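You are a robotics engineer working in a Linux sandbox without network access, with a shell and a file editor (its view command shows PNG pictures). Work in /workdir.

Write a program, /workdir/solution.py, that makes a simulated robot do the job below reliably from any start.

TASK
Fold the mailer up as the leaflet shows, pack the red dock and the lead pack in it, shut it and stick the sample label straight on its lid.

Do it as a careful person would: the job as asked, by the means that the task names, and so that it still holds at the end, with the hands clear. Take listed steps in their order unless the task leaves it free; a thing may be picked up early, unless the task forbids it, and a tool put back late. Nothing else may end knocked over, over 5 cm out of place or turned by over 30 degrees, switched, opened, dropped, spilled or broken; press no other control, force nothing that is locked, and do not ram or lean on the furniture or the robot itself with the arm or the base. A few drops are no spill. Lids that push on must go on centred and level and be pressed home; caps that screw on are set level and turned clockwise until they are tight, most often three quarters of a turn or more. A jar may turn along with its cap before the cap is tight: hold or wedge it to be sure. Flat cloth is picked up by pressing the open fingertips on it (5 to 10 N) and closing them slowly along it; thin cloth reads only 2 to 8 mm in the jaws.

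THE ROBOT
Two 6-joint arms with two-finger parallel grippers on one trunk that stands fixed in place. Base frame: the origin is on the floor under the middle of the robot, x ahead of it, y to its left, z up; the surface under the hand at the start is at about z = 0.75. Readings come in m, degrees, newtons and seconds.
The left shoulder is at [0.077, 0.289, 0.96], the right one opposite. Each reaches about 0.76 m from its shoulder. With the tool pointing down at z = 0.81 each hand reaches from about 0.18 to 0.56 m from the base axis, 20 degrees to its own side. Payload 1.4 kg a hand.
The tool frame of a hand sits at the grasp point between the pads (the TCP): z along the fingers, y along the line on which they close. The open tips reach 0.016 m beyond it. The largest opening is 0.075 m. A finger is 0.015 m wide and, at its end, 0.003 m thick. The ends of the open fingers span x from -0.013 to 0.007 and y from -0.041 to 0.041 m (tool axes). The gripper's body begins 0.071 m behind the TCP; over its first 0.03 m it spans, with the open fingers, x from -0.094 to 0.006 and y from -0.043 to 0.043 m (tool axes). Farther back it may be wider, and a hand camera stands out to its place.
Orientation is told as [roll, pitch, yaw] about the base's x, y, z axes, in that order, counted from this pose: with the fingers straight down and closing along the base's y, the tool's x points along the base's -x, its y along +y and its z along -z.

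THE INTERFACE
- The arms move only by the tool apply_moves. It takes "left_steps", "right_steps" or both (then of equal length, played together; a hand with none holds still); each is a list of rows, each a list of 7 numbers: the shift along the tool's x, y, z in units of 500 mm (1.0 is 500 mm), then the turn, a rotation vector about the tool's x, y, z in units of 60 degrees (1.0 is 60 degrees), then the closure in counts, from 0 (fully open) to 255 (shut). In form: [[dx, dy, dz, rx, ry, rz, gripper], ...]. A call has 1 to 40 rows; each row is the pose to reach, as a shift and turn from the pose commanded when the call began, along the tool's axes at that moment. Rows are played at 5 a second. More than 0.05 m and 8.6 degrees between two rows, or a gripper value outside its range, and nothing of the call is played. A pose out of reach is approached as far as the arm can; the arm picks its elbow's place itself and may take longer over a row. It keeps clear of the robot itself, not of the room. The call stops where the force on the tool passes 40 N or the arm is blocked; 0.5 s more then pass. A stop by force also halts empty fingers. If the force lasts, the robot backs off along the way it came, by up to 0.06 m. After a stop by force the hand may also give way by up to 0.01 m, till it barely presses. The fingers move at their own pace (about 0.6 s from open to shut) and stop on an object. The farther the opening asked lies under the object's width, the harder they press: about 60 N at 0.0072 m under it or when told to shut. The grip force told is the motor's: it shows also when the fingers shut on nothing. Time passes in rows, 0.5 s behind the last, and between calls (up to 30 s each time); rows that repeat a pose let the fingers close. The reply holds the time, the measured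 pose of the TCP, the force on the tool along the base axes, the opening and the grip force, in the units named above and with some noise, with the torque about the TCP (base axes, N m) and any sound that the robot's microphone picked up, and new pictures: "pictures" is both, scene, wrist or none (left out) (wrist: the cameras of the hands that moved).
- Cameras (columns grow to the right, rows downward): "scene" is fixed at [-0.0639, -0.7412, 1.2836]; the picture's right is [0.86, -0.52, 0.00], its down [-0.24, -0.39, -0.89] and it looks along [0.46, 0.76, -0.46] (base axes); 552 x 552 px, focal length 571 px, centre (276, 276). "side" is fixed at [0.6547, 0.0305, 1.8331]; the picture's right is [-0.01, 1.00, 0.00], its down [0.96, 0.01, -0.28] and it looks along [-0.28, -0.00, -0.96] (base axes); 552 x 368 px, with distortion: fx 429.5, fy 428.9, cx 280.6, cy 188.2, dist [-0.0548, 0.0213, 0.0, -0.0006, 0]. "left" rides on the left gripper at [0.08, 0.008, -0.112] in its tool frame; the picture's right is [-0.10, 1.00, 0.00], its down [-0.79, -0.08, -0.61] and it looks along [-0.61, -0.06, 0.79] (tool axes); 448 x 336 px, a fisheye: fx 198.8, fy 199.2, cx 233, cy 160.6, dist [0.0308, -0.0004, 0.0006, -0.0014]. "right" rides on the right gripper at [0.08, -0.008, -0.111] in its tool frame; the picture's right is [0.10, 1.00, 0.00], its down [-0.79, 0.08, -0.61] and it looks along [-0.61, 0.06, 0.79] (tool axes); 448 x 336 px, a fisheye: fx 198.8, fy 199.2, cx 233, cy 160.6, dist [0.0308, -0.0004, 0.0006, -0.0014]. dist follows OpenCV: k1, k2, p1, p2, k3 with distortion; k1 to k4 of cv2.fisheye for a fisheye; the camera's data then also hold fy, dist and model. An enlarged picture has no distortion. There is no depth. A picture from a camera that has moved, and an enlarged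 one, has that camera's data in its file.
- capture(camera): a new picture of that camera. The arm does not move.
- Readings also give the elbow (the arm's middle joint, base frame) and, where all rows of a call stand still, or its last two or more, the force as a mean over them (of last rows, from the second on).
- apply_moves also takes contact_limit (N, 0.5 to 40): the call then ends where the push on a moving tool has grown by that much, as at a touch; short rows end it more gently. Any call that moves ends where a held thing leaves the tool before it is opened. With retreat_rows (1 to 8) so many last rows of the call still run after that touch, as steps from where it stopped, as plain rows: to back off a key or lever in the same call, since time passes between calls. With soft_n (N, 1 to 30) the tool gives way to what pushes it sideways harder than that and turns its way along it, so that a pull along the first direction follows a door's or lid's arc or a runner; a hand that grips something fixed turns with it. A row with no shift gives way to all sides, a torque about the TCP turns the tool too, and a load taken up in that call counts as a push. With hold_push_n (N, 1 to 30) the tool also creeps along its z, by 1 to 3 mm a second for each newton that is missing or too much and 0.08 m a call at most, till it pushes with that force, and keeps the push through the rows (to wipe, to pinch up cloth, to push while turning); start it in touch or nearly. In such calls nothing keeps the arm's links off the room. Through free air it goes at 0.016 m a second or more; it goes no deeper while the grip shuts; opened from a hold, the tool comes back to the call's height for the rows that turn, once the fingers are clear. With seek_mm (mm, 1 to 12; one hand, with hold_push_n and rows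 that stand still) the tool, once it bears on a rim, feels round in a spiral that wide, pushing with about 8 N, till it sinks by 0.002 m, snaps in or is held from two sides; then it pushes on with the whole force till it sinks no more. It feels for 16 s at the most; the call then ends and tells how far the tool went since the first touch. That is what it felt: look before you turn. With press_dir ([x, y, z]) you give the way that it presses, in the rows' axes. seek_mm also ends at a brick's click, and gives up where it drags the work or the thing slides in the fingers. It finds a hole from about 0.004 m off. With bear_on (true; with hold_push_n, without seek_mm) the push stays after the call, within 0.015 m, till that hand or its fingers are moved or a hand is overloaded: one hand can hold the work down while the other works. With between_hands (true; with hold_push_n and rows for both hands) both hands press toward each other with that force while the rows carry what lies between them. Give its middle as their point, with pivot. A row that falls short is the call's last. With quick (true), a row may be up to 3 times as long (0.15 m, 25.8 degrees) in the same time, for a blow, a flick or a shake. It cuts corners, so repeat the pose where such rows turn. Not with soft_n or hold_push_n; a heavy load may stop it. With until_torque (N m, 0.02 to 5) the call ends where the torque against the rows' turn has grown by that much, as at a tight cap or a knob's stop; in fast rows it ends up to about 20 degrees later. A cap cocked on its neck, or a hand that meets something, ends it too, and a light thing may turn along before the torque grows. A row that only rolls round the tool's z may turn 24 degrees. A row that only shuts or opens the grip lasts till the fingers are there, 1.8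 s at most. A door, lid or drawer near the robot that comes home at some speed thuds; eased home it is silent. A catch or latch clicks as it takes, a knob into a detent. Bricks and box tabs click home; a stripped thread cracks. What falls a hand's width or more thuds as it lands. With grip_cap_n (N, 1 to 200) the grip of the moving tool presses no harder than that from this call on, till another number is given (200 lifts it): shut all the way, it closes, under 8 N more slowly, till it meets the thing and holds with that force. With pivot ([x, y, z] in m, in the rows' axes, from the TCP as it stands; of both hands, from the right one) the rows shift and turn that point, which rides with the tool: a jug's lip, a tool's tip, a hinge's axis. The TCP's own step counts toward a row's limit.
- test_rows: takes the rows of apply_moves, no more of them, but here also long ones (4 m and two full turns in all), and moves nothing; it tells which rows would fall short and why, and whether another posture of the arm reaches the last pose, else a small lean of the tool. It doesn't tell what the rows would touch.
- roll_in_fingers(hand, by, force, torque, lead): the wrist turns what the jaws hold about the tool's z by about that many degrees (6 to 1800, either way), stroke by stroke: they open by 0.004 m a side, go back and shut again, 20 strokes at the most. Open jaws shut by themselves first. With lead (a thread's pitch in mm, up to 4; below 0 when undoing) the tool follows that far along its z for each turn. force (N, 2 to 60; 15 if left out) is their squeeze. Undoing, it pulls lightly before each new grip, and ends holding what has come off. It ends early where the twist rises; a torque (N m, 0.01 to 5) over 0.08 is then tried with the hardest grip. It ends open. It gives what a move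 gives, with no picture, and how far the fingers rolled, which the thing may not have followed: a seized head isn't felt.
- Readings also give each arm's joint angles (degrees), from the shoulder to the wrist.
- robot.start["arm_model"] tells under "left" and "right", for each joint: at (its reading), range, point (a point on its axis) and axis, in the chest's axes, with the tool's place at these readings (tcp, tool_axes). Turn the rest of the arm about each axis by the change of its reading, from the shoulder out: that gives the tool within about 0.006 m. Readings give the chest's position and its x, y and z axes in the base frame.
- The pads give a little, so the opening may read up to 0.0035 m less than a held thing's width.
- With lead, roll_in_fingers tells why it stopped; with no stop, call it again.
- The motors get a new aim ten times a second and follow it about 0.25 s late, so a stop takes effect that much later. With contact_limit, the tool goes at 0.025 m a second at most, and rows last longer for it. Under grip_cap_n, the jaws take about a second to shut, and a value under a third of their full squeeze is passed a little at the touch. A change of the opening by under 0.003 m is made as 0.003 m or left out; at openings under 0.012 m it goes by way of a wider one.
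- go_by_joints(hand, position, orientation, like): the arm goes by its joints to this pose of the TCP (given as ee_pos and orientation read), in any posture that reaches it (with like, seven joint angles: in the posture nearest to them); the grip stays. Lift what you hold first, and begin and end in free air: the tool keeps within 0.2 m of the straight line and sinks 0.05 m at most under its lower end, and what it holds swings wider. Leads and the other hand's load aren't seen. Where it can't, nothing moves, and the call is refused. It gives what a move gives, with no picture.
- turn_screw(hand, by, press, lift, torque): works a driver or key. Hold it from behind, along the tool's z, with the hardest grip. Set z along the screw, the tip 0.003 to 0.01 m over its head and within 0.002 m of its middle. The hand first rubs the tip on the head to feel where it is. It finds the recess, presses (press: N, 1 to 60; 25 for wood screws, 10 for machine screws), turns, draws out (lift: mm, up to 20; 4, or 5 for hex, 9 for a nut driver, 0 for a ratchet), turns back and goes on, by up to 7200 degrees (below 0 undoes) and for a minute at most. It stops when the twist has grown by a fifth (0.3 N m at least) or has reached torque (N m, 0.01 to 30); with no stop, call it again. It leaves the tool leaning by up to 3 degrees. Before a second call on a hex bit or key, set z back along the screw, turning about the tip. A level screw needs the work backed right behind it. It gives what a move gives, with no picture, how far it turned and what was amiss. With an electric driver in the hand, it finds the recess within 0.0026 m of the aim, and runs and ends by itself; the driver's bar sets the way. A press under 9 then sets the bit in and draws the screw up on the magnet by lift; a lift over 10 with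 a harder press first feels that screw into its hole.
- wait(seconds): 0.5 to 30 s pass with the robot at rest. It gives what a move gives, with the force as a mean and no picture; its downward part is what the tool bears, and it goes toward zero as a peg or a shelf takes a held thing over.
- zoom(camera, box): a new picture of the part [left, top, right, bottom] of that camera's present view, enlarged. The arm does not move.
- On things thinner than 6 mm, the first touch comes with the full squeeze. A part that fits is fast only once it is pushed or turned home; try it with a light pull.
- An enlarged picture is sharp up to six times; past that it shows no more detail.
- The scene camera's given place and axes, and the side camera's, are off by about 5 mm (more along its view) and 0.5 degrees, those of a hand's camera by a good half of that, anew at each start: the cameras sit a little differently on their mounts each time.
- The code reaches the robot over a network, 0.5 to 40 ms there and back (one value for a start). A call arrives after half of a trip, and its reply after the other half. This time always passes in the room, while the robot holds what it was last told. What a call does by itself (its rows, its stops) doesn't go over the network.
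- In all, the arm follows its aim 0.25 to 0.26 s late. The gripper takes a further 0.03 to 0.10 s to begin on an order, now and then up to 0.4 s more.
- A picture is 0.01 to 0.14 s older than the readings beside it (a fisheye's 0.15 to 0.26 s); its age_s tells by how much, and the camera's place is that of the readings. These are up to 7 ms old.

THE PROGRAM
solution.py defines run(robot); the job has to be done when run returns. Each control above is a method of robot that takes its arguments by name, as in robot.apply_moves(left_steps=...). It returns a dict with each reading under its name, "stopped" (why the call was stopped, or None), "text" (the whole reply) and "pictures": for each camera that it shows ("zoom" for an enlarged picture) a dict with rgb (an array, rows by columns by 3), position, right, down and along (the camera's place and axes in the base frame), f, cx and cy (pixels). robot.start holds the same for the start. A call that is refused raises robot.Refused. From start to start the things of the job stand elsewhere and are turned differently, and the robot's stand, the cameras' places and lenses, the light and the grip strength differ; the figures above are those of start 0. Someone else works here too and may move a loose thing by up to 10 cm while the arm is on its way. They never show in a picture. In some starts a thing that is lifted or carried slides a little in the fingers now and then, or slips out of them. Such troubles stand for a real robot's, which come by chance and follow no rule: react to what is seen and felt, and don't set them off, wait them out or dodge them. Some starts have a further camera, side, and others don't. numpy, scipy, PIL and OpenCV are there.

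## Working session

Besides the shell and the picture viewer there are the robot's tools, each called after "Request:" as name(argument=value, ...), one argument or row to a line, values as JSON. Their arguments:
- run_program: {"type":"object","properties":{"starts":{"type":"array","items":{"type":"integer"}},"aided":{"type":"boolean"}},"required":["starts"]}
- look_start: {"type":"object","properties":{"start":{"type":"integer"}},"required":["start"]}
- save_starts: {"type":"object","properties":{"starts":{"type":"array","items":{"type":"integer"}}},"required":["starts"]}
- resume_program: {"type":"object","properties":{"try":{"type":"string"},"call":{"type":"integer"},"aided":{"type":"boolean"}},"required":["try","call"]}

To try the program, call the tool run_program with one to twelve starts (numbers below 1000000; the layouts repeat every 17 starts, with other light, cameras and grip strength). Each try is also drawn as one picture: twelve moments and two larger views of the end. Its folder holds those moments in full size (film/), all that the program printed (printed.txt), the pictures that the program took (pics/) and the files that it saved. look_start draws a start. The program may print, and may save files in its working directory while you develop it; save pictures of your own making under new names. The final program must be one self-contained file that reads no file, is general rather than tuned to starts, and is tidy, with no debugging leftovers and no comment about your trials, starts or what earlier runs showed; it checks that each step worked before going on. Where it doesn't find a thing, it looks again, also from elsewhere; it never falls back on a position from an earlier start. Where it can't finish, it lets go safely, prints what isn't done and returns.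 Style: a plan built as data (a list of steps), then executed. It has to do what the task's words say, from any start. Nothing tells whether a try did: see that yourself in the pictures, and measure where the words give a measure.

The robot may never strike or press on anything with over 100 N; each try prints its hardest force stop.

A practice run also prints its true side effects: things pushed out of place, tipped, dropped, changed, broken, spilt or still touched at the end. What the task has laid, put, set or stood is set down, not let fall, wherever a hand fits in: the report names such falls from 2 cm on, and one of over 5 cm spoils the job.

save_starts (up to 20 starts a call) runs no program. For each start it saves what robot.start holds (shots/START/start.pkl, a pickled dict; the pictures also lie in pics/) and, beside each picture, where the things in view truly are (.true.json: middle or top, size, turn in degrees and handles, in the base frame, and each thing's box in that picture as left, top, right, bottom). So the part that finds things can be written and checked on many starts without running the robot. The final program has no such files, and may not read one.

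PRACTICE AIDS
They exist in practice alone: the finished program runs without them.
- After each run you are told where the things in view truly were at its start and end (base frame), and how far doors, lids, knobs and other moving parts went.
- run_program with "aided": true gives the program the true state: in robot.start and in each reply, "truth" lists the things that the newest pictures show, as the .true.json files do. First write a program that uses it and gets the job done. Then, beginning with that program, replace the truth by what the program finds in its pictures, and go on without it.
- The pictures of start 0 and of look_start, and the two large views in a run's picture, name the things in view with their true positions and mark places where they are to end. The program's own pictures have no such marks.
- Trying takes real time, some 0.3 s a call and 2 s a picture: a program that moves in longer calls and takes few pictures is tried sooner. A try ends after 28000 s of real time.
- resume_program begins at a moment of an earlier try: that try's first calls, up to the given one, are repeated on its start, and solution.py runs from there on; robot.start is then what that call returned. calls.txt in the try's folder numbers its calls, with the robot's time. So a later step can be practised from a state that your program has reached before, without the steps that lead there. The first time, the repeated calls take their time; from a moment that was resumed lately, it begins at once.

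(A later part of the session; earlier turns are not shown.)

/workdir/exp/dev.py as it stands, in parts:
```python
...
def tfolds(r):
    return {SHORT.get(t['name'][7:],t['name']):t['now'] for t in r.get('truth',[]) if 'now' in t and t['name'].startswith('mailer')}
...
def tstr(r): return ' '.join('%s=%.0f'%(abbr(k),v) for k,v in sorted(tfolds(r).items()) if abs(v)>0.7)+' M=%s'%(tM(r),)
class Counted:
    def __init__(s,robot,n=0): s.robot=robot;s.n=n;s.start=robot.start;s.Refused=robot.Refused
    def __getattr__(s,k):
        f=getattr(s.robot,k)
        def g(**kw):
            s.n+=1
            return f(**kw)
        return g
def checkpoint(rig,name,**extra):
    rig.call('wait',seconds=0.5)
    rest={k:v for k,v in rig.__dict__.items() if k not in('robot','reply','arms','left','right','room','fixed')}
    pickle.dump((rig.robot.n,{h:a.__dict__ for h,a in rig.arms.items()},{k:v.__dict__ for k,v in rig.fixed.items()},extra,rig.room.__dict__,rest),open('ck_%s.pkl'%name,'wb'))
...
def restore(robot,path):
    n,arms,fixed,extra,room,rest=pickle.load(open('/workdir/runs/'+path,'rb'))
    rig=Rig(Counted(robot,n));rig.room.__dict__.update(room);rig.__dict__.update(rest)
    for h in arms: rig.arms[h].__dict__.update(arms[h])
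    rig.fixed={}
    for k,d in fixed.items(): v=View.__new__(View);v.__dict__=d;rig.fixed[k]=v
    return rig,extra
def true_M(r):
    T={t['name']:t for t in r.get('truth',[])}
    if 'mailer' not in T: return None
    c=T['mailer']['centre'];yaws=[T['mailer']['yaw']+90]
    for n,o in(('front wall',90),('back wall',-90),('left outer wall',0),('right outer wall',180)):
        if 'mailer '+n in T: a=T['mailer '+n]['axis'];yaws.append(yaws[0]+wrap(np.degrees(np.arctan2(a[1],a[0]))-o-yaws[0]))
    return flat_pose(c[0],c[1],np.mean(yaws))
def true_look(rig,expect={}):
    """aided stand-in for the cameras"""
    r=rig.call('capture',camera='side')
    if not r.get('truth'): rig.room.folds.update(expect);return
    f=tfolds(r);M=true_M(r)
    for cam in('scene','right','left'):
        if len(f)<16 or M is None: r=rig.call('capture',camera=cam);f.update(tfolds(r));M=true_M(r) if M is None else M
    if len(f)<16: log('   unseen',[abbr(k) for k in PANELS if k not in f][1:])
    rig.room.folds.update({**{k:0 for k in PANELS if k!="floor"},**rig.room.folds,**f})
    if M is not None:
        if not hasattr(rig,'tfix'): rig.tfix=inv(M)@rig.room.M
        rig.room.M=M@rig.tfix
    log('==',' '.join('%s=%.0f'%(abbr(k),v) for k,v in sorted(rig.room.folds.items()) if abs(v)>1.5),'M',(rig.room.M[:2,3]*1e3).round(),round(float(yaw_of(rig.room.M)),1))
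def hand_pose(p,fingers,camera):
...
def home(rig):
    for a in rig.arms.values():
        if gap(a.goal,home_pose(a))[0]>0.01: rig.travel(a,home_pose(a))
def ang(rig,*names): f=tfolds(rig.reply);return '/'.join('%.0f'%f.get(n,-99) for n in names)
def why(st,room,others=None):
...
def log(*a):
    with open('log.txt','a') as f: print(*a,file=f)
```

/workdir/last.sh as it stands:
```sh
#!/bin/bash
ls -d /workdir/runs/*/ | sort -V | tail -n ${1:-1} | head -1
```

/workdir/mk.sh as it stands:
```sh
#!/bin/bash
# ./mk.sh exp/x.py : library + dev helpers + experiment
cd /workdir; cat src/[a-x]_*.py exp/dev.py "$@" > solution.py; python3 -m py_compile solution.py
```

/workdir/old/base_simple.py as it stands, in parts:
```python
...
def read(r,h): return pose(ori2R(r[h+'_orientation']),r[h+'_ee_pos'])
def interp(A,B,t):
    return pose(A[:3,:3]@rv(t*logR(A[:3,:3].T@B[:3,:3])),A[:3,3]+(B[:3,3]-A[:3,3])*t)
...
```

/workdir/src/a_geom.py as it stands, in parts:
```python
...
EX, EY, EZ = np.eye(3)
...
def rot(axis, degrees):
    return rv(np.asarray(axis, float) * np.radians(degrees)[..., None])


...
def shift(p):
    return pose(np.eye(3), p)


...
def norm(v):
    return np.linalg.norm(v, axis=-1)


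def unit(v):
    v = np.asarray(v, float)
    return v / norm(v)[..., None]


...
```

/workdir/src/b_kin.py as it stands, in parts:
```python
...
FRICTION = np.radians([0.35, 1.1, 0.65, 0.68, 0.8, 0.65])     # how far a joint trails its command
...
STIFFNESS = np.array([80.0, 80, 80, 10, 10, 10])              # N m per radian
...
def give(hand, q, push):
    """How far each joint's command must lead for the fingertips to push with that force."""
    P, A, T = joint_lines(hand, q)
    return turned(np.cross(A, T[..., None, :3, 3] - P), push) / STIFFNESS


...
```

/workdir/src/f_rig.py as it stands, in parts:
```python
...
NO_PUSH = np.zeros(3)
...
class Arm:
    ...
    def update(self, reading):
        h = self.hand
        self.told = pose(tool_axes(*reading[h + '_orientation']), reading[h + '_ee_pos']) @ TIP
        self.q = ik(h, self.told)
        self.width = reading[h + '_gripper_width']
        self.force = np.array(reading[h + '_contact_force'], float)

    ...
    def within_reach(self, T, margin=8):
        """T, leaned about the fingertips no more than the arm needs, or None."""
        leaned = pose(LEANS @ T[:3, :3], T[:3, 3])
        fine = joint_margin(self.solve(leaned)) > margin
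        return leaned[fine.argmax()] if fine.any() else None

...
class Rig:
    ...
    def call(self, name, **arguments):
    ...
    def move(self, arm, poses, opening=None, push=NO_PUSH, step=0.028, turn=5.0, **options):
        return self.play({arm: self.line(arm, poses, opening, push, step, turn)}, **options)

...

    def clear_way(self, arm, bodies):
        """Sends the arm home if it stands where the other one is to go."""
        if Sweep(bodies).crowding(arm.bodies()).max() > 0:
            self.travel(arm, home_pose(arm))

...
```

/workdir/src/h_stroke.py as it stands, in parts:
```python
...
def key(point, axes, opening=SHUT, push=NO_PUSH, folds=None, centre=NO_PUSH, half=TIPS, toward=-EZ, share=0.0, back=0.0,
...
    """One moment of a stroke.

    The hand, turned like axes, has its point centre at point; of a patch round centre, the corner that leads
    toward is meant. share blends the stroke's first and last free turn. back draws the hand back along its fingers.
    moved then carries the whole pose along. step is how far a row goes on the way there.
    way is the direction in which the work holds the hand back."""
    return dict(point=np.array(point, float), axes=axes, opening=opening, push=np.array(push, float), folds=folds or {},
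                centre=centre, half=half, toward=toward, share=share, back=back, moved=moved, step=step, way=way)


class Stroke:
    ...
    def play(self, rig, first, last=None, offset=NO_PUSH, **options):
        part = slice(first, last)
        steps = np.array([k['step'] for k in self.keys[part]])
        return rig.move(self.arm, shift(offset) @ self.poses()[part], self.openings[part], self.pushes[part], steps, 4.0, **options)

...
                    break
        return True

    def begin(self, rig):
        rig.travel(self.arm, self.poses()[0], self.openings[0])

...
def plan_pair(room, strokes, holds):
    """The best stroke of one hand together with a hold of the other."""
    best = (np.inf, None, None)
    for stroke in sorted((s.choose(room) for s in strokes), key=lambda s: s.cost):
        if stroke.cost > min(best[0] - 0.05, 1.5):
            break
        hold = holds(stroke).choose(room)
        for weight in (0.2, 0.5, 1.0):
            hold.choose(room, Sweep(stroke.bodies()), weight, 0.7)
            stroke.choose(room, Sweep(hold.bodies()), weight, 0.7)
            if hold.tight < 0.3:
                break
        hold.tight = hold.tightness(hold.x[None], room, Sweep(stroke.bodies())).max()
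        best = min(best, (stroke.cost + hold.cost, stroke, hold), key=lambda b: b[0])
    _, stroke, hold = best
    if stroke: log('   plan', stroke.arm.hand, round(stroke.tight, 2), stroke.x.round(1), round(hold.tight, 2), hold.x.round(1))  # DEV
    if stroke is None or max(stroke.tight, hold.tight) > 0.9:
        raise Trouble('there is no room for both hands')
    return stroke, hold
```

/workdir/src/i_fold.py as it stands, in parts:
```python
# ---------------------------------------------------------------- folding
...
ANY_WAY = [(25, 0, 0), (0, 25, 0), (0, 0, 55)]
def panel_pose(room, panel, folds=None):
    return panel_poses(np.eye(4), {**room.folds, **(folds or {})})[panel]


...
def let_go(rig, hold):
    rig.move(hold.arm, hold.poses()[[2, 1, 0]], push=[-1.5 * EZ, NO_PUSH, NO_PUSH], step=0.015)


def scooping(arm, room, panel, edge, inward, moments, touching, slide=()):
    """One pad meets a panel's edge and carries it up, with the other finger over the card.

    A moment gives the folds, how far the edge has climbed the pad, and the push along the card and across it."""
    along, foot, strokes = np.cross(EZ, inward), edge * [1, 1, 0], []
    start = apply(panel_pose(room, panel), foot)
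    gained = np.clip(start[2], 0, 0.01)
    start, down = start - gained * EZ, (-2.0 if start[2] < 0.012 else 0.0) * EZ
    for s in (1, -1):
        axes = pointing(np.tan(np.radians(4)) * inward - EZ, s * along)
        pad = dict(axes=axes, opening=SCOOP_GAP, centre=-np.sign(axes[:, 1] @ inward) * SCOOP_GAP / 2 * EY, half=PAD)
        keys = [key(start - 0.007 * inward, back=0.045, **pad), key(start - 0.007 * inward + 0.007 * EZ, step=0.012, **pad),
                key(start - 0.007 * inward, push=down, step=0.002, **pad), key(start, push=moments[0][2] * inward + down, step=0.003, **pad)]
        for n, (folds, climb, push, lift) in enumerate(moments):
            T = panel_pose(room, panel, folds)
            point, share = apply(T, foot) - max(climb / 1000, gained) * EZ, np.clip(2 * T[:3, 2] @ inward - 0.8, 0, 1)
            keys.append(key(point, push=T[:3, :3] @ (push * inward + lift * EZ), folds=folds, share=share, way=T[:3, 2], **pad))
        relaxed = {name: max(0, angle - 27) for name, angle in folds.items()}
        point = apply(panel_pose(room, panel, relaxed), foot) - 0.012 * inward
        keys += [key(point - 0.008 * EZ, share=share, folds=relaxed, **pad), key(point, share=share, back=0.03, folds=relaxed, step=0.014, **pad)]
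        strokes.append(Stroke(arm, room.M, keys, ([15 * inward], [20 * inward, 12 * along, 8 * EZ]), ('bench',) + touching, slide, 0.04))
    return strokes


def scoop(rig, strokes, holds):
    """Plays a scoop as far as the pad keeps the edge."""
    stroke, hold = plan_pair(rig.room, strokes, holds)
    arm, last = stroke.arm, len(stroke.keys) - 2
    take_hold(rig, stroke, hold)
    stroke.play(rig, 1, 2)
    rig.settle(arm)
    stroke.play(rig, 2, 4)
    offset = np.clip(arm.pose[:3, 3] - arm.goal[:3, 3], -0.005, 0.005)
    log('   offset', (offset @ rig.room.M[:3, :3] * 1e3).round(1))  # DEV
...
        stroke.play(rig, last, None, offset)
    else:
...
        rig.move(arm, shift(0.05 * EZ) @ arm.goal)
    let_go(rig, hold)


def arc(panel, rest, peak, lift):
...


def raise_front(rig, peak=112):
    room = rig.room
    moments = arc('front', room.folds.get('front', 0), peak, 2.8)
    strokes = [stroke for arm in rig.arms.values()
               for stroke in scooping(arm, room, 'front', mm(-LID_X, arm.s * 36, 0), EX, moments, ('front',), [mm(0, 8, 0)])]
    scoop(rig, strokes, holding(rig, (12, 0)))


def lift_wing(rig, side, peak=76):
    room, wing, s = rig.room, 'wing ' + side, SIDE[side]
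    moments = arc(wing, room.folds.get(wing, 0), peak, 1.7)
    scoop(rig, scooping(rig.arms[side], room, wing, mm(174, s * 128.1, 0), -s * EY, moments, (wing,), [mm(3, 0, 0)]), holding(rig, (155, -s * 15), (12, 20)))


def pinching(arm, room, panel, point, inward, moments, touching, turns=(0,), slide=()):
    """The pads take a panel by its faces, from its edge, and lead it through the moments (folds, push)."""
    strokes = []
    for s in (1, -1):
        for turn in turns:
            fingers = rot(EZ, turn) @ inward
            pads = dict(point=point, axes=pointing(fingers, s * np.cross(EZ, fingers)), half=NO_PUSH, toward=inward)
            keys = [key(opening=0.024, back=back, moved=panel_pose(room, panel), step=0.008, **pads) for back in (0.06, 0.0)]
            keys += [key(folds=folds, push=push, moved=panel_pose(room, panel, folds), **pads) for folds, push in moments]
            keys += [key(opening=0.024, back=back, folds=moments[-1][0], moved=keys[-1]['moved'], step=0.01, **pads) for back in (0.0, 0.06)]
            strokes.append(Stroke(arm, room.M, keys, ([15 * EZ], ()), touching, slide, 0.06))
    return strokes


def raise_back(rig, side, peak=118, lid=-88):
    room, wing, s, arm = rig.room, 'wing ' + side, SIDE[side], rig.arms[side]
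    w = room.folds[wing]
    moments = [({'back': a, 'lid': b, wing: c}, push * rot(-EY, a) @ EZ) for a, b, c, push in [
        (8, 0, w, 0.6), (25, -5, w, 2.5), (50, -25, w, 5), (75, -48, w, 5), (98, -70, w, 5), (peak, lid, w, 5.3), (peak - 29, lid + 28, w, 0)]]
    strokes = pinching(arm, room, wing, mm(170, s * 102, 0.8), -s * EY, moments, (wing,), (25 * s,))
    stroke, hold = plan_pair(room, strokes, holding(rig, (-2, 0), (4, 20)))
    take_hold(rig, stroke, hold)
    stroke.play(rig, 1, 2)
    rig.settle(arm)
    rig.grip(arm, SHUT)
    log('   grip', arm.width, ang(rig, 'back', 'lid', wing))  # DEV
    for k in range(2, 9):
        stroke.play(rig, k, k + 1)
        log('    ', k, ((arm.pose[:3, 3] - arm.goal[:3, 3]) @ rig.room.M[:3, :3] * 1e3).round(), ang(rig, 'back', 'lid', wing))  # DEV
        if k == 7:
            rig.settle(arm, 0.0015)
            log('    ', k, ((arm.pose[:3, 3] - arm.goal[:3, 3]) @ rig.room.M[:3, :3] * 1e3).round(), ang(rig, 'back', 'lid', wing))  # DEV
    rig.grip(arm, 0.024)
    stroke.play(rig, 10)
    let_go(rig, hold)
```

```bash
cd /workdir
python3 - <<'EOF'
import re
p='src/h_stroke.py';s=open(p).read()
s=s.replace("moved=np.eye(4), step=0.006):","moved=np.eye(4), step=0.006, way=NO_PUSH):")
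s=s.replace("step is how far a row goes on the way there.\"\"\"","step is how far a row goes on the way there.\n    way is the direction in which the work holds the hand back.\"\"\"")
s=s.replace("moved=moved, step=step)","moved=moved, step=step, way=way)")
s=s.replace('''    def begin(self, rig):''','''    def follow(self, rig, first, last, offset=NO_PUSH, limit=7.0):
        """Plays key by key, pushing on harder where the hand is held back. False if the hand lost its way."""
        arm, poses, extra = self.arm, shift(offset) @ self.poses(), 0.0
        for n in range(first, last):
            k, way = self.keys[n], self.frame[:3, :3] @ self.keys[n]['way']
            for _ in range(4 if n == last - 1 else 1):
                rig.move(arm, poses[n], k['opening'], self.pushes[n] + extra * way, k['step'], 4.0)
                miss = (arm.goal - arm.pose)[:3, 3]
                log('    ', n, (miss @ self.frame[:3, :3] * 1e3).round(), '%.1f %.1f' % (miss @ way * 1e3, extra), ang(rig, *k['folds']), list(k['folds'].values()))  # DEV
                if norm(miss - (miss @ way) * way) > 0.016 or miss @ way < -0.016:
                    return False
                if way.any():
                    extra = np.clip(extra + miss @ way / (STIFFNESS @ give(arm.hand, arm.aim, way) ** 2), -3, limit)
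                if miss @ way < 0.002:
                    break
        return True

    def begin(self, rig):''')
open(p,'w').write(s)
p='src/i_fold.py';s=open(p).read()
s=s.replace("HOLD_N, SCOOP_GAP = 16.0, 0.05","HOLD_N, SCOOP_GAP = 22.0, 0.05")
s=s.replace("push=T[:3, :3] @ (push * inward + lift * EZ), folds=folds, share=share, **pad))","push=T[:3, :3] @ (push * inward + lift * EZ), folds=folds, share=share, way=T[:3, 2], **pad))")
a=s.index("    for k in range(4, last, STRIDE):");b=s.index("def raise_front")
s=s[:a]+'''    if stroke.follow(rig, 4, last, offset):
        stroke.play(rig, last, None, offset)
    else:
        rig.move(arm, arm.pose)
        rig.move(arm, shift(0.05 * EZ) @ arm.goal)
    let_go(rig, hold)


def arc(panel, rest, peak, lift):
    """The moments of a scoop about a single crease. A flat panel is only kinked: friction alone carries its edge."""
    if rest < 2.5:
        return [({panel: a}, 0, 3.5 + 0.09 * lift * a, lift * a / 26) for a in (6, 13, 20, 27)]
    angles = [a for a in (14, 25, 40, 56, 72, 90, 105) if rest + 4 < a < peak - 6] + [peak]
    return [({panel: a}, np.interp(a, [45, 90], [0, 10]), np.interp(a, [40, 75], [5, 0]), lift * min(1, (a - rest) / 26)) for a in angles]


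'''+s[b:]
s=s.replace("    print('   offset',","    log('   offset',")
s=s.replace("push * rot(-EY, a) @ EZ) for a, b, c, push in [","push * rot(-EY, a) @ EZ) for a, b, c, push in [")
s=s.replace("key(folds=folds, push=push, moved=panel_pose(room, panel, folds), **pads) for folds, push in moments]","key(folds=folds, push=push, moved=panel_pose(room, panel, folds), **pads) for folds, push in moments]")
open(p,'w').write(s)
p='src/h_stroke.py';s=open(p).read()
s=s.replace("if stroke: print(","if stroke: log(")
open(p,'w').write(s)
p='exp/dev.py';s=open(p).read()
s=s.replace("    print('  ',' '.join('%s=%.0f'","    log('==',' '.join('%s=%.0f'").replace("if len(f)<16: print(","if len(f)<16: log(")
s=s.replace("print('CK',name,'call',rig.robot.n)","print('CK',name,'call',rig.robot.n);log('CK',name,'call',rig.robot.n)")
open(p,'w').write(s)
EOF
cat exp/f3.py
cat > exp/f3.py <<'EOF'
def run(robot):
    rig,X=restore(robot,'029_start9/ck_moved.pkl');room=rig.room
    true_look(rig)
    for n in range(4):
        f=room.folds.get('front',0)
        if f>70: break
        raise_front(rig);home(rig);true_look(rig,{'front':85 if f else 6})
    checkpoint(rig,'front')
    for n in range(4):
        f=room.folds.get('wing left',0)
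        if f>35: break
        lift_wing(rig,'left');home(rig);true_look(rig,{'wing left':48 if f else 6})
    checkpoint(rig,'wing')
    raise_back(rig,'left');home(rig);true_look(rig)
    checkpoint(rig,'back')
EOF
sed -i "s/print('   grip'/log('   grip'/; s/        print('    ', k, /        log('    ', k, /; s/ang(rig, \*WATCH)/ang(rig, 'back', 'lid', wing)/" src/i_fold.py
cat > dr.sh <<'EOF'
#!/bin/bash
# dr.sh exp ck : build and dry-run
./mk.sh $1 && rm -f /tmp/dry/log.txt && python3 dry.py $2 && grep -v '^     ' /tmp/dry/log.txt | tail -${3:-12}
EOF
chmod +x dr.sh; ./dr.sh exp/f3.py 029_start9/ck_moved.pkl 20
```

```text
def run(robot):
    rig,X=restore(robot,'029_start9/ck_moved.pkl');true_things(rig);F=rig.room.folds
    WATCH[:]=['front']
    for k in range(4):
        raise_front(rig);home(rig);true_look(rig,{'front':[8,85][k>0]})
        if F['front']>60: break
    checkpoint(rig,'front')
    WATCH[:]=['wing left','lid','back']
    for k in range(4):
        lift_wing(rig,'left');home(rig);true_look(rig,{'wing left':[8,48][k>0]})
        if F['wing left']>25: break
    checkpoint(rig,'wing')
    raise_back(rig,'left');home(rig);true_look(rig,{'back':88,'lid':-30})
    checkpoint(rig,'back')
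dry ok, t=181 
   plan right 0.0 [0.4 0.1 0.  0.1 0. ] 0.05 [-1.4  0.8 -0.4  0.4  0.4]
   offset [-1.   1.1  0.1]
   plan right 0.07 [ 0.4  0.3 -0.2  0.1 -0.3] 0.08 [-1.5  1.3  0.5 -0.   0.4]
   offset [-0.6  0.8  0.2]
CK front call 95
   plan left 0.0 [ 0.9 -0.1 -0.1 -0.  -0.1] 0.12 [ 0.7  0.  -0.1 -0.2  0.1]
   offset [0.9 1.6 0.2]
   plan left 0.05 [ 0.7  0.3 -0.2 -0.1 -0.2] 0.02 [ 0.5 -0.  -0.4  0.2 -0.4]
   offset [0.9 1.8 0.2]
CK wing call 131
   plan left 0.0 [0.] 0.0 [0. 0. 0. 0. 0.]
   grip 0.0 -99/-99/-99
CK back call 153
```

```bash
cd /workdir && sed -i "s/room=rig.room$/room=rig.room;true_things(rig)/" exp/f3.py && ./dr.sh exp/f3.py 029_start9/ck_moved.pkl 1
```

```text
dry ok, t=181 
CK back call 153
```

Request:
resume_program(
  try="029_start9",
  call=58,
  aided=true,
)

```text
start 9: the program crashed; ended at 298 s after 119 calls; force stops 0; side effects: sample box lid is still touched; sample box left dust is still touched; picture: runs/035_start9/film.png
truly, at the start (base frame, m): mailer middle [0.413, 0.03, 0.751], turned -87.0 degrees; red dock middle [0.404, -0.253, 0.779], turned 143.0 degrees; mailer inside top [0.417, 0.03, 0.752], turned -87.0 degrees; lead pack middle [0.344, -0.325, 0.765], turned 137.0 degrees; sample label middle [0.396, 0.39, 0.825], turned -60.0 degrees; mailer right inner wall middle [0.423, -0.15, 0.751], turned to -0.1 degrees (shut 90.0, open 0.0); sample tray middle [0.375, -0.288, 0.757], turned 140.0 degrees; mailer right wall top middle [0.421, -0.117, 0.751], turned to -0.1 degrees (shut 90.0, open 0.0); mailer right front ear middle [0.337, -0.075, 0.751], turned to 0.0 degrees (shut 90.0, open 0.0); mailer right outer wall middle [0.419, -0.083, 0.751], turned to 0.1 degrees (shut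 90.0, open 0.0); mailer left front ear middle [0.327, 0.127, 0.751], turned to 0.0 degrees (shut 90.0, open 0.0); mailer front wall middle [0.331, 0.026, 0.751], turned to 0.0 degrees (shut 90.0, open 0.0); mailer right back ear middle [0.5, -0.066, 0.751], turned to -0.0 degrees (shut 90.0, open 0.0); mailer left outer wall middle [0.407, 0.143, 0.751], turned to 0.0 degrees (shut 90.0, open 0.0); mailer left wall top middle [0.406, 0.177, 0.751], turned to -0.0 degrees (shut 90.0, open 0.0); mailer left inner wall middle [0.404, 0.211, 0.751], turned to -0.0 degrees (shut 90.0, open 0.0)
truly, at the end (base frame, m): mailer middle [0.396, 0.047, 0.751], turned -86.0 degrees; red dock middle [0.4, -0.252, 0.778], turned 145.0 degrees; mailer inside top [0.4, 0.047, 0.752], turned -86.0 degrees; lead pack middle [0.342, -0.325, 0.764], turned 139.0 degrees; sample label middle [0.396, 0.39, 0.825], turned -60.0 degrees; mailer left lid wing middle [0.555, 0.14, 0.773], turned to 65.1 degrees (shut 90.0, open 0.0); mailer lid middle [0.56, 0.058, 0.751], turned to 0.0 degrees (shut 90.0, open 0.0); mailer right lid wing middle [0.567, -0.038, 0.751], turned to 0.1 degrees (shut 90.0, open 0.0); mailer back wall middle [0.479, 0.052, 0.751], turned to -0.0 degrees (shut 90.0, open 0.0); mailer tuck flap middle [0.639, 0.063, 0.751], turned to 0.0 degrees (shut 90.0, open 0.0); mailer right back ear middle [0.484, -0.048, 0.751], turned to 0.1 degrees (shut 90.0, open 0.0); mailer left back ear middle [0.47, 0.153, 0.751], turned to 0.1 degrees (shut 90.0, open 0.0); mailer right outer wall middle [0.403, -0.066, 0.751], turned to 0.0 degrees (shut 90.0, open 0.0); mailer left outer wall middle [0.388, 0.159, 0.751], turned to 0.0 degrees (shut 90.0, open 0.0); mailer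 right wall top middle [0.406, -0.1, 0.751], turned to -0.0 degrees (shut 90.0, open 0.0); mailer left wall top middle [0.386, 0.194, 0.751], turned to -0.0 degrees (shut 90.0, open 0.0)
truly, parts that move: mailer right inner wall turns from 90 (shut) to 0 (open) degrees: -0.1 at the start, -0.1 to -0 on the way, -0 at the end; mailer right wall top turns from 90 (shut) to 0 (open) degrees: -0.1 at the start, -0.1 to -0 on the way, -0 at the end; mailer right front ear turns from 90 (shut) to 0 (open) degrees: 0 at the start, 0 to 0.1 on the way, 0.1 at the end; mailer right outer wall turns from 90 (shut) to 0 (open) degrees: 0.1 at the start, 0 to 0.1 on the way, 0 at the end; mailer left front ear turns from 90 (shut) to 0 (open) degrees: 0 at the start, 0 to 0.1 on the way, 0 at the end; mailer front wall turns from 90 (shut) to 0 (open) degrees: 0 at the start, 0 to 48 on the way, 24.9 at the end; mailer right back ear turns from 90 (shut) to 0 (open) degrees: -0 at the start, -0 to 0.1 on the way, 0.1 at the end; mailer left outer wall turns from 90 (shut) to 0 (open) degrees: 0 at the start, 0 to 0 on the way, 0 at the end
CK front call 144
Traceback (most recent call last):
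  File "solution.py", line 1186, in run
    lift_wing(rig,'left');home(rig);true_look(rig,{'wing left':48 if f else 6})
    ~~~~~~~~~^^^^^^^^^^^^
  File "solution.py", line 1046, in lift_wing
    scoop(rig, scooping(rig.arms[side], room, wing, mm(174, s * 128.1, 0), -s * EY, moments, (wing,), [mm(3, 0, 0)]), holding(rig, (155, -s * 15), (12, 20)))
    ~~~~~^^^^^^^^^^^^^^^^^^^^^^^^^^^^^^^^^^^^^^^^^^^^^^^^^^^^^^^^^^^^^^^^^^^^^^^^^^^^^^^^^^^^^^^^^^^^^^^^^^^^^^^^^^^^^^^^^^^^^^^^^^^^^^^^^^^^^^^^^^^^^^^^^^^^
  File "solution.py", line 1023, in scoop
    rig.move(arm, shift(0.05 * EZ) @ arm.goal)
    ~~~~~~~~^^^^^^^^^^^^^^^^^^^^^^^^^^^^^^^^^^
  File "solution.py", line 657, in move
    return self.play({arm: self.line(arm, poses, opening, push, step, turn)}, **options)
                           ~~~~~~~~~^^^^^^^^^^^^^^^^^^^^^^^^^^^^^^^^^^^^^^^
  File "solution.py", line 652, in line
    raise Trouble('the %s hand cannot reach %s' % (arm.hand, np.round(poses[-1, :3, 3], 2)))
<run_path>.Trouble: the left hand cannot reach [0.57 0.12 0.83]
```

```bash
cd /workdir && cat $(./last.sh)/log.txt
```

```text
   unseen ['front', 'back', 'lid', 'tuck', 'WL', 'BER', 'WR']
==  M [400.  45.] 3.8
   plan right 0.0 [0.4 0.1 0.  0.1 0. ] 0.05 [-1.4  0.8 -0.4  0.4  0.4]
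   offset [-0.3 -0.7  2.5]
     4 [-0. -0.  4.] 3.8 0.0 3 [6]
     5 [-1. -0.  4.] 3.9 1.4 9 [13]
     6 [-2. -0.  2.] 0.9 2.6 18 [20]
     7 [-72. -11. -23.] -53.7 2.9 2 [27]
   unseen ['front', 'back', 'lid', 'tuck', 'WL', 'BER', 'WR']
==  M [400.  45.] 3.8
   plan left 0.1 [-0.3 -0.2 -0.1 -0.   0. ] 0.03 [ 1.3  1.   0.3  0.  -0.6]
   offset [1.1 1.1 0.8]
     4 [-0.  1.  3.] 3.4 0.0 6 [6]
     5 [-1.  1.  1.] 0.6 1.7 15 [13]
     6 [-3.  1.  1.] -0.2 2.0 22 [20]
     7 [-5.  1. -2.] -4.6 1.9 33 [27]
   unseen ['front', 'back', 'lid', 'tuck', 'WL', 'BER', 'WR']
==  M [400.  45.] 3.8
   plan left 0.02 [-0.4 -0.1 -0.1 -0.1  0.1] 0.0 [ 1.3  0.9  0.3  0.1 -0.6]
   offset [ 1.9 -1.5  1. ]
     4 [-1.  0.  3.] 2.6 0.0 13 [6]
     5 [-4.  1. -1.] -2.1 1.3 24 [13]
     6 [-5.  1. -0.] -1.8 0.4 30 [20]
     7 [-8.  0. -1.] -4.9 -0.1 39 [27]
   unseen ['front', 'back', 'lid', 'tuck', 'WL', 'BER', 'WR']
==  M [401.  46.] 3.8
   plan left 0.0 [-0.5  0.  -0.  -0.1  0.2] 0.0 [ 1.1  0.9  0.3  0.5 -0.9]
   offset [ 0.7 -0.7  0.9]
     4 [-1.  1.  1.] 0.4 0.0 14 [6]
     5 [-3.  0. -0.] -1.1 0.2 22 [13]
     6 [-5.  1. -0.] -1.7 -0.2 29 [20]
     7 [-15.   3.  -3.] -9.0 -0.8 48 [27]
   unseen ['back', 'lid', 'tuck', 'WL', 'BER', 'WR', 'OR']
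== front=25 M [401.  46.] 3.8
CK front call 144
   plan left 0.0 [ 0.8  0.2 -0.2  0.1  0.1] 0.14 [ 0.7 -0.2 -0.  -0.3 -0.1]
   offset [-3.1 -4.4 -2. ]
     4 [-1.  0.  6.] 5.7 0.0 0 [6]
     5 [-0.  1.  4.] 3.9 1.3 9 [13]
     6 [ 0.  3. -1.] -1.6 2.2 20 [20]
     7 [ 0.  7. -8.] -10.1 1.9 36 [27]
   unseen ['back', 'lid', 'tuck', 'WL', 'BER', 'WR', 'OR']
== front=25 M [401.  46.] 3.8
   plan left 0.0 [ 0.8  0.2 -0.3 -0.2 -0.1] 0.16 [ 0.6 -0.  -0.  -0.  -0.2]
   offset [-4.1 -4.7 -1.4]
     4 [-0.  1.  5.] 5.3 0.0 10 [6]
     5 [-0.  3.  2.] 1.1 1.3 21 [13]
     6 [-0. 17. -8.] -13.7 1.5 50 [20]
     7 [-0. 27. -5.] -17.2 -1.3 65 [27]
```

```bash
cd /workdir && cat runs/035_start9/calls.txt | sed -n 58,66p; ls runs/035_start9/pics | head -20; python3 - <<'EOF'
import json,glob
for f in sorted(glob.glob('/workdir/runs/035_start9/pics/*.true.json'))[:4]:
    print(f,[t['name'][7:] for t in json.load(open(f))['things']])
for f in sorted(glob.glob('/workdir/shots/9/pics/*.true.json'))[:4]:
    print(f,[t['name'][7:] for t in json.load(open(f))['things']])
EOF
```

```text
58 89.1 s wait
59 89.1 s capture
60 89.1 s capture
61 89.1 s capture
62 89.2 s capture
63 95.2 s apply_moves
64 99.5 s apply_moves
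65 103.9 s apply_moves
66 105.2 s apply_moves
079_side.json
079_side.png
080_scene.json
080_scene.png
081_right.json
081_right.png
082_left.json
082_left.png
105_side.json
105_side.png
106_scene.json
106_scene.png
107_right.json
107_right.png
108_left.json
108_left.png
129_side.json
129_side.png
130_scene.json
130_scene.png
/workdir/shots/9/pics/000_left.true.json ['', 'k', 'inside', 'ck', 'label', 'right inner wall', 'tray', 'right wall top', 'right front ear', 'right outer wall', 'left front ear', 'front wall', 'right back ear', 'left outer wall', 'left wall top', 'left inner wall']
/workdir/shots/9/pics/000_right.true.json ['', 'k', 'inside', 'ck', 'label', 'right inner wall', 'tray', 'right wall top', 'right front ear', 'right outer wall', 'left front ear', 'front wall', 'right back ear', 'left outer wall', 'left wall top', 'left inner wall']
/workdir/shots/9/pics/000_scene.true.json ['', 'k', 'inside', 'ck', 'label', 'right inner wall', 'tray', 'right wall top', 'right front ear', 'right outer wall', 'left front ear', 'front wall', 'right back ear', 'left outer wall', 'left wall top', 'left inner wall']
/workdir/shots/9/pics/000_side.true.json ['', 'k', 'inside', 'ck', 'label', 'right inner wall', 'tray', 'right wall top', 'right front ear', 'right outer wall', 'left front ear', 'front wall', 'right back ear', 'left outer wall', 'left wall top', 'left inner wall']
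```

```bash
cd /workdir && python3 - <<'EOF'
p='exp/dev.py';s=open(p).read()
s=s.replace("""            s.n+=1
            return f(**kw)""","""            s.n+=1;r=f(**kw);SEEN.update(tfolds(r));LASTM[0]=true_M(r) if true_M(r) is not None else LASTM[0]
            return r""")
s=s.replace("class Counted:","SEEN={};LASTM=[None]\nclass Counted:")
a=s.index("    r=rig.call('capture',camera='side')\n    if not r.get('truth')");b=s.index("    rig.room.folds.update({**{k:0")
s=s[:a]+"""    r=rig.call('wait',seconds=0.5) if SEEN else rig.call('capture',camera='side')
    if not r.get('truth'): rig.room.folds.update(expect);return
    f=SEEN;M=LASTM[0]
"""+s[b:]
s=s.replace("def ang(rig,*names): f=tfolds(rig.reply);","def ang(rig,*names): f=SEEN;")
open(p,'w').write(s)
p='src/i_fold.py';s=open(p).read()
s=s.replace("""        rig.move(arm, arm.pose)
        rig.move(arm, shift(0.05 * EZ) @ arm.goal)
""","""        rig.move(arm, arm.goal)
        rig.rise(arm)
""")
open(p,'w').write(s)
p='src/f_rig.py';s=open(p).read()
s=s.replace("""    def clear_way(""","""    def rise(self, arm, height=0.05, **options):
        \"\"\"Draws the hand back along its fingers and upward.\"\"\"
        T = arm.goal
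        T = shift(height * unit(EZ - T[:3, 2])) @ T
        leaned = arm.within_reach(T, 3)
        return self.move(arm, T if leaned is None else leaned, step=0.015, **options)

    def clear_way(""")
open(p,'w').write(s)
EOF
./dr.sh exp/f3.py 029_start9/ck_moved.pkl 1
```

```text
dry ok, t=181 
CK back call 153
```

Request:
resume_program(
  try="029_start9",
  call=58,
  aided=true,
)

```text
start 9: the program ran to its end; ended at 376 s after 130 calls; force stops 0; side effects: none; picture: runs/036_start9/film.png
truly, at the start (base frame, m): mailer middle [0.413, 0.03, 0.751], turned -87.0 degrees; red dock middle [0.404, -0.253, 0.779], turned 143.0 degrees; mailer inside top [0.417, 0.03, 0.752], turned -87.0 degrees; lead pack middle [0.344, -0.325, 0.765], turned 137.0 degrees; sample label middle [0.396, 0.39, 0.825], turned -60.0 degrees; mailer right inner wall middle [0.423, -0.15, 0.751], turned to -0.1 degrees (shut 90.0, open 0.0); sample tray middle [0.375, -0.288, 0.757], turned 140.0 degrees; mailer right wall top middle [0.421, -0.117, 0.751], turned to -0.1 degrees (shut 90.0, open 0.0); mailer right front ear middle [0.337, -0.075, 0.751], turned to 0.0 degrees (shut 90.0, open 0.0); mailer right outer wall middle [0.419, -0.083, 0.751], turned to 0.1 degrees (shut 90.0, open 0.0); mailer left front ear middle [0.327, 0.127, 0.751], turned to 0.0 degrees (shut 90.0, open 0.0); mailer front wall middle [0.331, 0.026, 0.751], turned to 0.0 degrees (shut 90.0, open 0.0); mailer right back ear middle [0.5, -0.066, 0.751], turned to -0.0 degrees (shut 90.0, open 0.0); mailer left outer wall middle [0.407, 0.143, 0.751], turned to 0.0 degrees (shut 90.0, open 0.0); mailer left wall top middle [0.406, 0.177, 0.751], turned to -0.0 degrees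 (shut 90.0, open 0.0); mailer left inner wall middle [0.404, 0.211, 0.751], turned to -0.0 degrees (shut 90.0, open 0.0)
truly, at the end (base frame, m): mailer middle [0.396, 0.047, 0.751], turned -86.0 degrees; red dock middle [0.4, -0.252, 0.778], turned 145.0 degrees; mailer inside top [0.4, 0.047, 0.752], turned -86.0 degrees; lead pack middle [0.342, -0.325, 0.764], turned 139.0 degrees; sample label middle [0.396, 0.39, 0.825], turned -60.0 degrees; label feeder middle [0.434, 0.411, 0.787], turned -60.0 degrees; sample tray middle [0.372, -0.287, 0.756], turned 142.0 degrees; mailer left inner wall middle [0.383, 0.227, 0.751], turned to -0.0 degrees (shut 90.0, open 0.0); mailer left wall top middle [0.386, 0.194, 0.751], turned to -0.0 degrees (shut 90.0, open 0.0); mailer left front ear middle [0.324, 0.143, 0.778], turned to 0.0 degrees (shut 90.0, open 0.0); mailer left outer wall middle [0.388, 0.16, 0.751], turned to 0.0 degrees (shut 90.0, open 0.0); mailer left back ear middle [0.459, 0.152, 0.774], turned to 0.1 degrees (shut 90.0, open 0.0); mailer right inner wall middle [0.408, -0.134, 0.751], turned to -0.0 degrees (shut 90.0, open 0.0); mailer left lid wing middle [0.529, 0.148, 0.823], turned to 38.1 degrees (shut 90.0, open 0.0); mailer right wall top middle [0.406, -0.1, 0.751], turned to -0.0 degrees (shut 90.0, open 0.0); mailer right front ear middle [0.338, -0.058, 0.778], turned to 0.1 degrees (shut 90.0, open 0.0)
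truly, parts that move: mailer right inner wall turns from 90 (shut) to 0 (open) degrees: -0.1 at the start, -0.1 to -0 on the way, -0 at the end; mailer right wall top turns from 90 (shut) to 0 (open) degrees: -0.1 at the start, -0.1 to -0 on the way, -0 at the end; mailer right front ear turns from 90 (shut) to 0 (open) degrees: 0 at the start, 0 to 0.1 on the way, 0.1 at the end; mailer right outer wall turns from 90 (shut) to 0 (open) degrees: 0.1 at the start, 0 to 0.1 on the way, 0 at the end; mailer left front ear turns from 90 (shut) to 0 (open) degrees: 0 at the start, 0 to 0.1 on the way, 0 at the end; mailer front wall turns from 90 (shut) to 0 (open) degrees: 0 at the start, 0 to 117 on the way, 62.9 at the end; mailer right back ear turns from 90 (shut) to 0 (open) degrees: -0 at the start, -0 to 0.1 on the way, 0.1 at the end; mailer left outer wall turns from 90 (shut) to 0 (open) degrees: 0 at the start, 0 to 0 on the way, 0 at the end
CK front call 128
CK wing call 163
CK back call 188
```

```bash
cd /workdir && cat $(./last.sh)/log.txt
```

```text
==  M [400.  45.] 3.8
   plan right 0.0 [0.4 0.1 0.  0.1 0. ] 0.05 [-1.4  0.8 -0.4  0.4  0.4]
   offset [-0.2  0.1  2.7]
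     4 [-0.  0.  6.] 5.7 0.0 1 [6]
     5 [-1. -0.  2.] 1.8 2.1 11 [13]
     6 [-2. -0.  1.] 0.7 2.7 19 [20]
     7 [-4.  0. -1.] -2.7 2.9 28 [27]
== front=7 M [400.  45.] 3.8
   plan left 0.0 [-0.2 -0.4 -0.2 -0.   0. ] 0.0 [ 1.4  1.5 -0.   0.6 -0.4]
   offset [ 1.3 -2.4  0.8]
     4 [0. 0. 3.] 3.0 0.0 11 [14]
     5 [-0.  0.  2.] 1.5 1.2 23 [25]
     6 [-11.   1.  -5.] -11.2 1.6 53 [40]
     7 [-15.   6.   2.] -11.3 -0.5 71 [56]
     8 [3. 1. 6.] 5.2 -2.2 69 [72]
     9 [4. 0. 2.] 3.7 -1.5 88 [90]
     10 [4. 1. 2.] 3.5 -1.0 105 [105]
     11 [1. 1. 3.] -0.2 -0.4 117 [112]
== front=58 M [400.  46.] 3.8
   plan left 0.13 [-0.8 -0.7 -0.5  0.   0.1] 0.22 [ 0.8  0.8  0.   0.6 -0.8]
   offset [-0.7  1.5 -0.1]
     4 [-4. -4. -0.] -3.7 0.0 76 [72]
     5 [-6. -0. -1.] -6.5 -0.4 98 [90]
     6 [-1. -0. -0.] -1.1 -1.3 110 [105]
     7 [ 1. -0. -1.] 1.6 -1.5 115 [112]
== front=61 M [401.  46.] 3.8
   plan left 0.06 [-0.4 -0.6 -0.4  0.1  0.1] 0.04 [ 1.1  1.1 -0.   0.3 -0.9]
   offset [-1.   0.7  0.6]
     4 [-2. -3.  0.] -1.6 0.0 74 [72]
     5 [-8.  1. -2.] -8.3 -0.2 100 [90]
     6 [-2.  2. -1.] -1.7 -1.3 110 [105]
     7 [-0.  2. -1.] 0.1 -1.6 116 [112]
== front=63 M [401.  46.] 3.8
CK front call 128
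   plan left 0.0 [ 0.8  0.2 -0.2  0.1  0.1] 0.14 [ 0.7 -0.2 -0.  -0.3 -0.1]
   offset [-4.7 -4.2 -2.4]
     4 [-0.  0.  6.] 5.6 0.0 0 [6]
     5 [-0.  1.  5.] 4.5 1.3 8 [13]
     6 [-0.  2.  2.] 0.9 2.3 18 [20]
     7 [-0.  7. -8.] -10.3 2.5 36 [27]
== front=63 WL=11 M [401.  46.] 3.8
   plan left 0.0 [ 0.8  0.2 -0.1 -0.1  0.2] 0.0 [ 0.7 -0.1 -0.5 -0.2 -0.3]
   offset [-5.3 -4.7 -2.2]
     4 [-0. -1.  6.] 6.4 0.0 18 [25]
     5 [-0.  6. -1.] -4.5 1.2 48 [40]
     6 [-1. 13.  5.] -8.4 0.5 71 [56]
     7 [2. 2. 5.] -0.6 -0.6 79 [76]
== front=63 WL=38 M [401.  46.] 3.8
CK wing call 163
   plan left 0.0 [0.] 0.0 [0. 0. 0. 0. 0.]
   grip 0.0011 -0/0/38
     2 [ 2. -1. -1.] 6/1/38
     3 [ 2. -1.  0.] 22/-2/38
     4 [ 2. -1.  1.] 47/-22/38
     5 [ 0. -1.  3.] 73/-46/38
     6 [-4. -0.  3.] 100/-73/38
     7 [ 5. -0. 10.] 109/-76/38
     7 [4. 0. 7.] 109/-76/37
     8 [2. 0. 4.] 87/-58/38
== back=50 front=63 lid=-40 WL=38 M [401.  46.] 3.8
CK back call 188
```

```bash
cd /workdir; for d in runs/*; do if grep -q "for th in(60,75,90,105,120,135)" $d/solution.py 2>/dev/null; then echo $d; tail -12 $d/printed.txt | cut -c1-200; fi; done; grep -n "" runs/036_start9/calls.txt | sed -n 88,100p
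```

```text
runs/009_start9
Traceback (most recent call last):
  File "solution.py", line 663, in run
    fzoom(rig,'scene',apply(M,mm(-90,-30,20)),0.09);rig.call('capture',camera='side')
    ~~~~~^^^^^^^^^^^^^^^^^^^^^^^^^^^^^^^^^^^^^^^^^^
  File "solution.py", line 612, in fzoom
    V=View(rig.robot.start0['pictures'][cn]) if hasattr(rig.robot,'start0') else rig.fixed[cn]
           ~~~~~~~~~~~~~~~~^^^^^^^^^^^^
TypeError: 'function' object is not subscriptable
runs/014_start9
105 [-38. -50.  48.] [-42.6 -50.3  47.5] [-3.1 -2.4  0.2]  M=([0.414, 0.03, 0.751], 3.0, 0)
back [-76. -50.  43.] [-77.8 -51.   39. ] [ 2.6  2.6 -1.5]  M=([0.414, 0.03, 0.751], 3.0, 0)
   ! 53 right hand out of reach, approached as far as the arm can: row 11 (row 11: the arm would meet the other arm; short by 0.003 m and 0.0 degrees)
120 [-26. -50.  43.] [-41.1 -50.6  42. ] [-3.6 -3.  -0.2]  M=([0.414, 0.03, 0.751], 3.0, 0)
back [-64. -50.  48.] [-76.6 -50.1  45.1] [ 1.4  2.1 -0.8]  M=([0.414, 0.03, 0.751], 3.0, 0)
   ! 55 right hand out of reach, approached as far as the arm can: row 12 (row 12: the arm would meet the other arm; short by 0.007 m and 0.0 degrees)
135 [-16. -50.  35.] [-41.4 -51.3  36.7] [-3.1 -3.5  1.1]  M=([0.414, 0.03, 0.751], 3.0, 0)
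back [-51. -50.  50.] [-74.  -49.4  49.1] [ 2.1  2.5 -0.9]  M=([0.414, 0.03, 0.751], 3.0, 0)
 [-110  -50   60] [-132.2  -49.5   60.5] [ 2.3  2.  -1.7]  M=([0.414, 0.03, 0.751], 3.0, 0)
 M=([0.414, 0.03, 0.751], 3.0, 0)
 M=([0.414, 0.03, 0.751], 3.0, 0)
 M=([0.414, 0.03, 0.751], 3.0, 0)
runs/021_start9
90 [-53.7 -20.6  49.6] [-3. -3.  0.]  
back [-85.4 -21.8  36.6] [ 2.  1. -1.]  
105 [-39.6 -19.7  47.7] [-3. -1.  0.]  
back [-74. -21.  44.] [ 2.  2. -1.]  
120 [-28.8 -20.8  42.4] [-3. -2.  1.]  
back [-60.  -21.2  48.8] [ 3.  1. -0.]  
135 [-18.5 -20.9  33.7] [-3. -1.  1.]  
back [-47.8 -21.7  48.3] [ 4.  2. -1.]  
off [-130.1  -20.6   48.1] [ 1.  1. -2.]  
 M=([0.414, 0.03, 0.751], 3.0, 0)
 M=([0.414, 0.03, 0.751], 3.0, 0)
 M=([0.414, 0.03, 0.751], 3.0, 0)
runs/023_start9
45 -100.1,41.0:38.1 [-6.8 -1.   1.7]
55 -89.0,51.8:53.0 [-6.9 -3.6  2.3]
front=28 M=([0.414, 0.03, 0.751], 3.0, 0)
60 -66.9,45.8:71.1 [ 0.5 -1.4 -0.6] -71.6,44.0:66.0
75 -64.4,47.0:73.6 [-1.9 -0.7 -1.2] -70.1,45.2:67.9
90 -61.6,46.9:76.4 [-3.2 -1.6 -0.2] -67.9,45.9:70.1
105 -58.5,47.1:79.2 [-6.3 -2.5  4.6] -65.2,46.5:72.6
120 -55.9,46.9:81.8 [-10.   -3.2  10.2] -61.9,47.2:75.7
135 -53.5,46.3:84.5 [-11.6  -5.1  15.8] -58.2,47.4:78.2
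back=9 front=55 M=([0.395, 0.027, 0.759], -1.0, 9)
back=10 front=55 M=([0.395, 0.027, 0.759], -1.0, 9)
back=10 front=55 M=([0.395, 0.027, 0.759], -1.0, 9)
88:88 156.3 s apply_moves
89:89 157.5 s apply_moves
90:90 158.4 s apply_moves
91:91 160.9 s apply_moves
92:92 164.6 s apply_moves
93:93 168.8 s apply_moves
94:94 172.5 s apply_moves
95:95 173.5 s wait
96:96 180.4 s apply_moves
97:97 184.5 s apply_moves
98:98 188.7 s apply_moves
99:99 190.0 s apply_moves
100:100 190.9 s apply_moves
```

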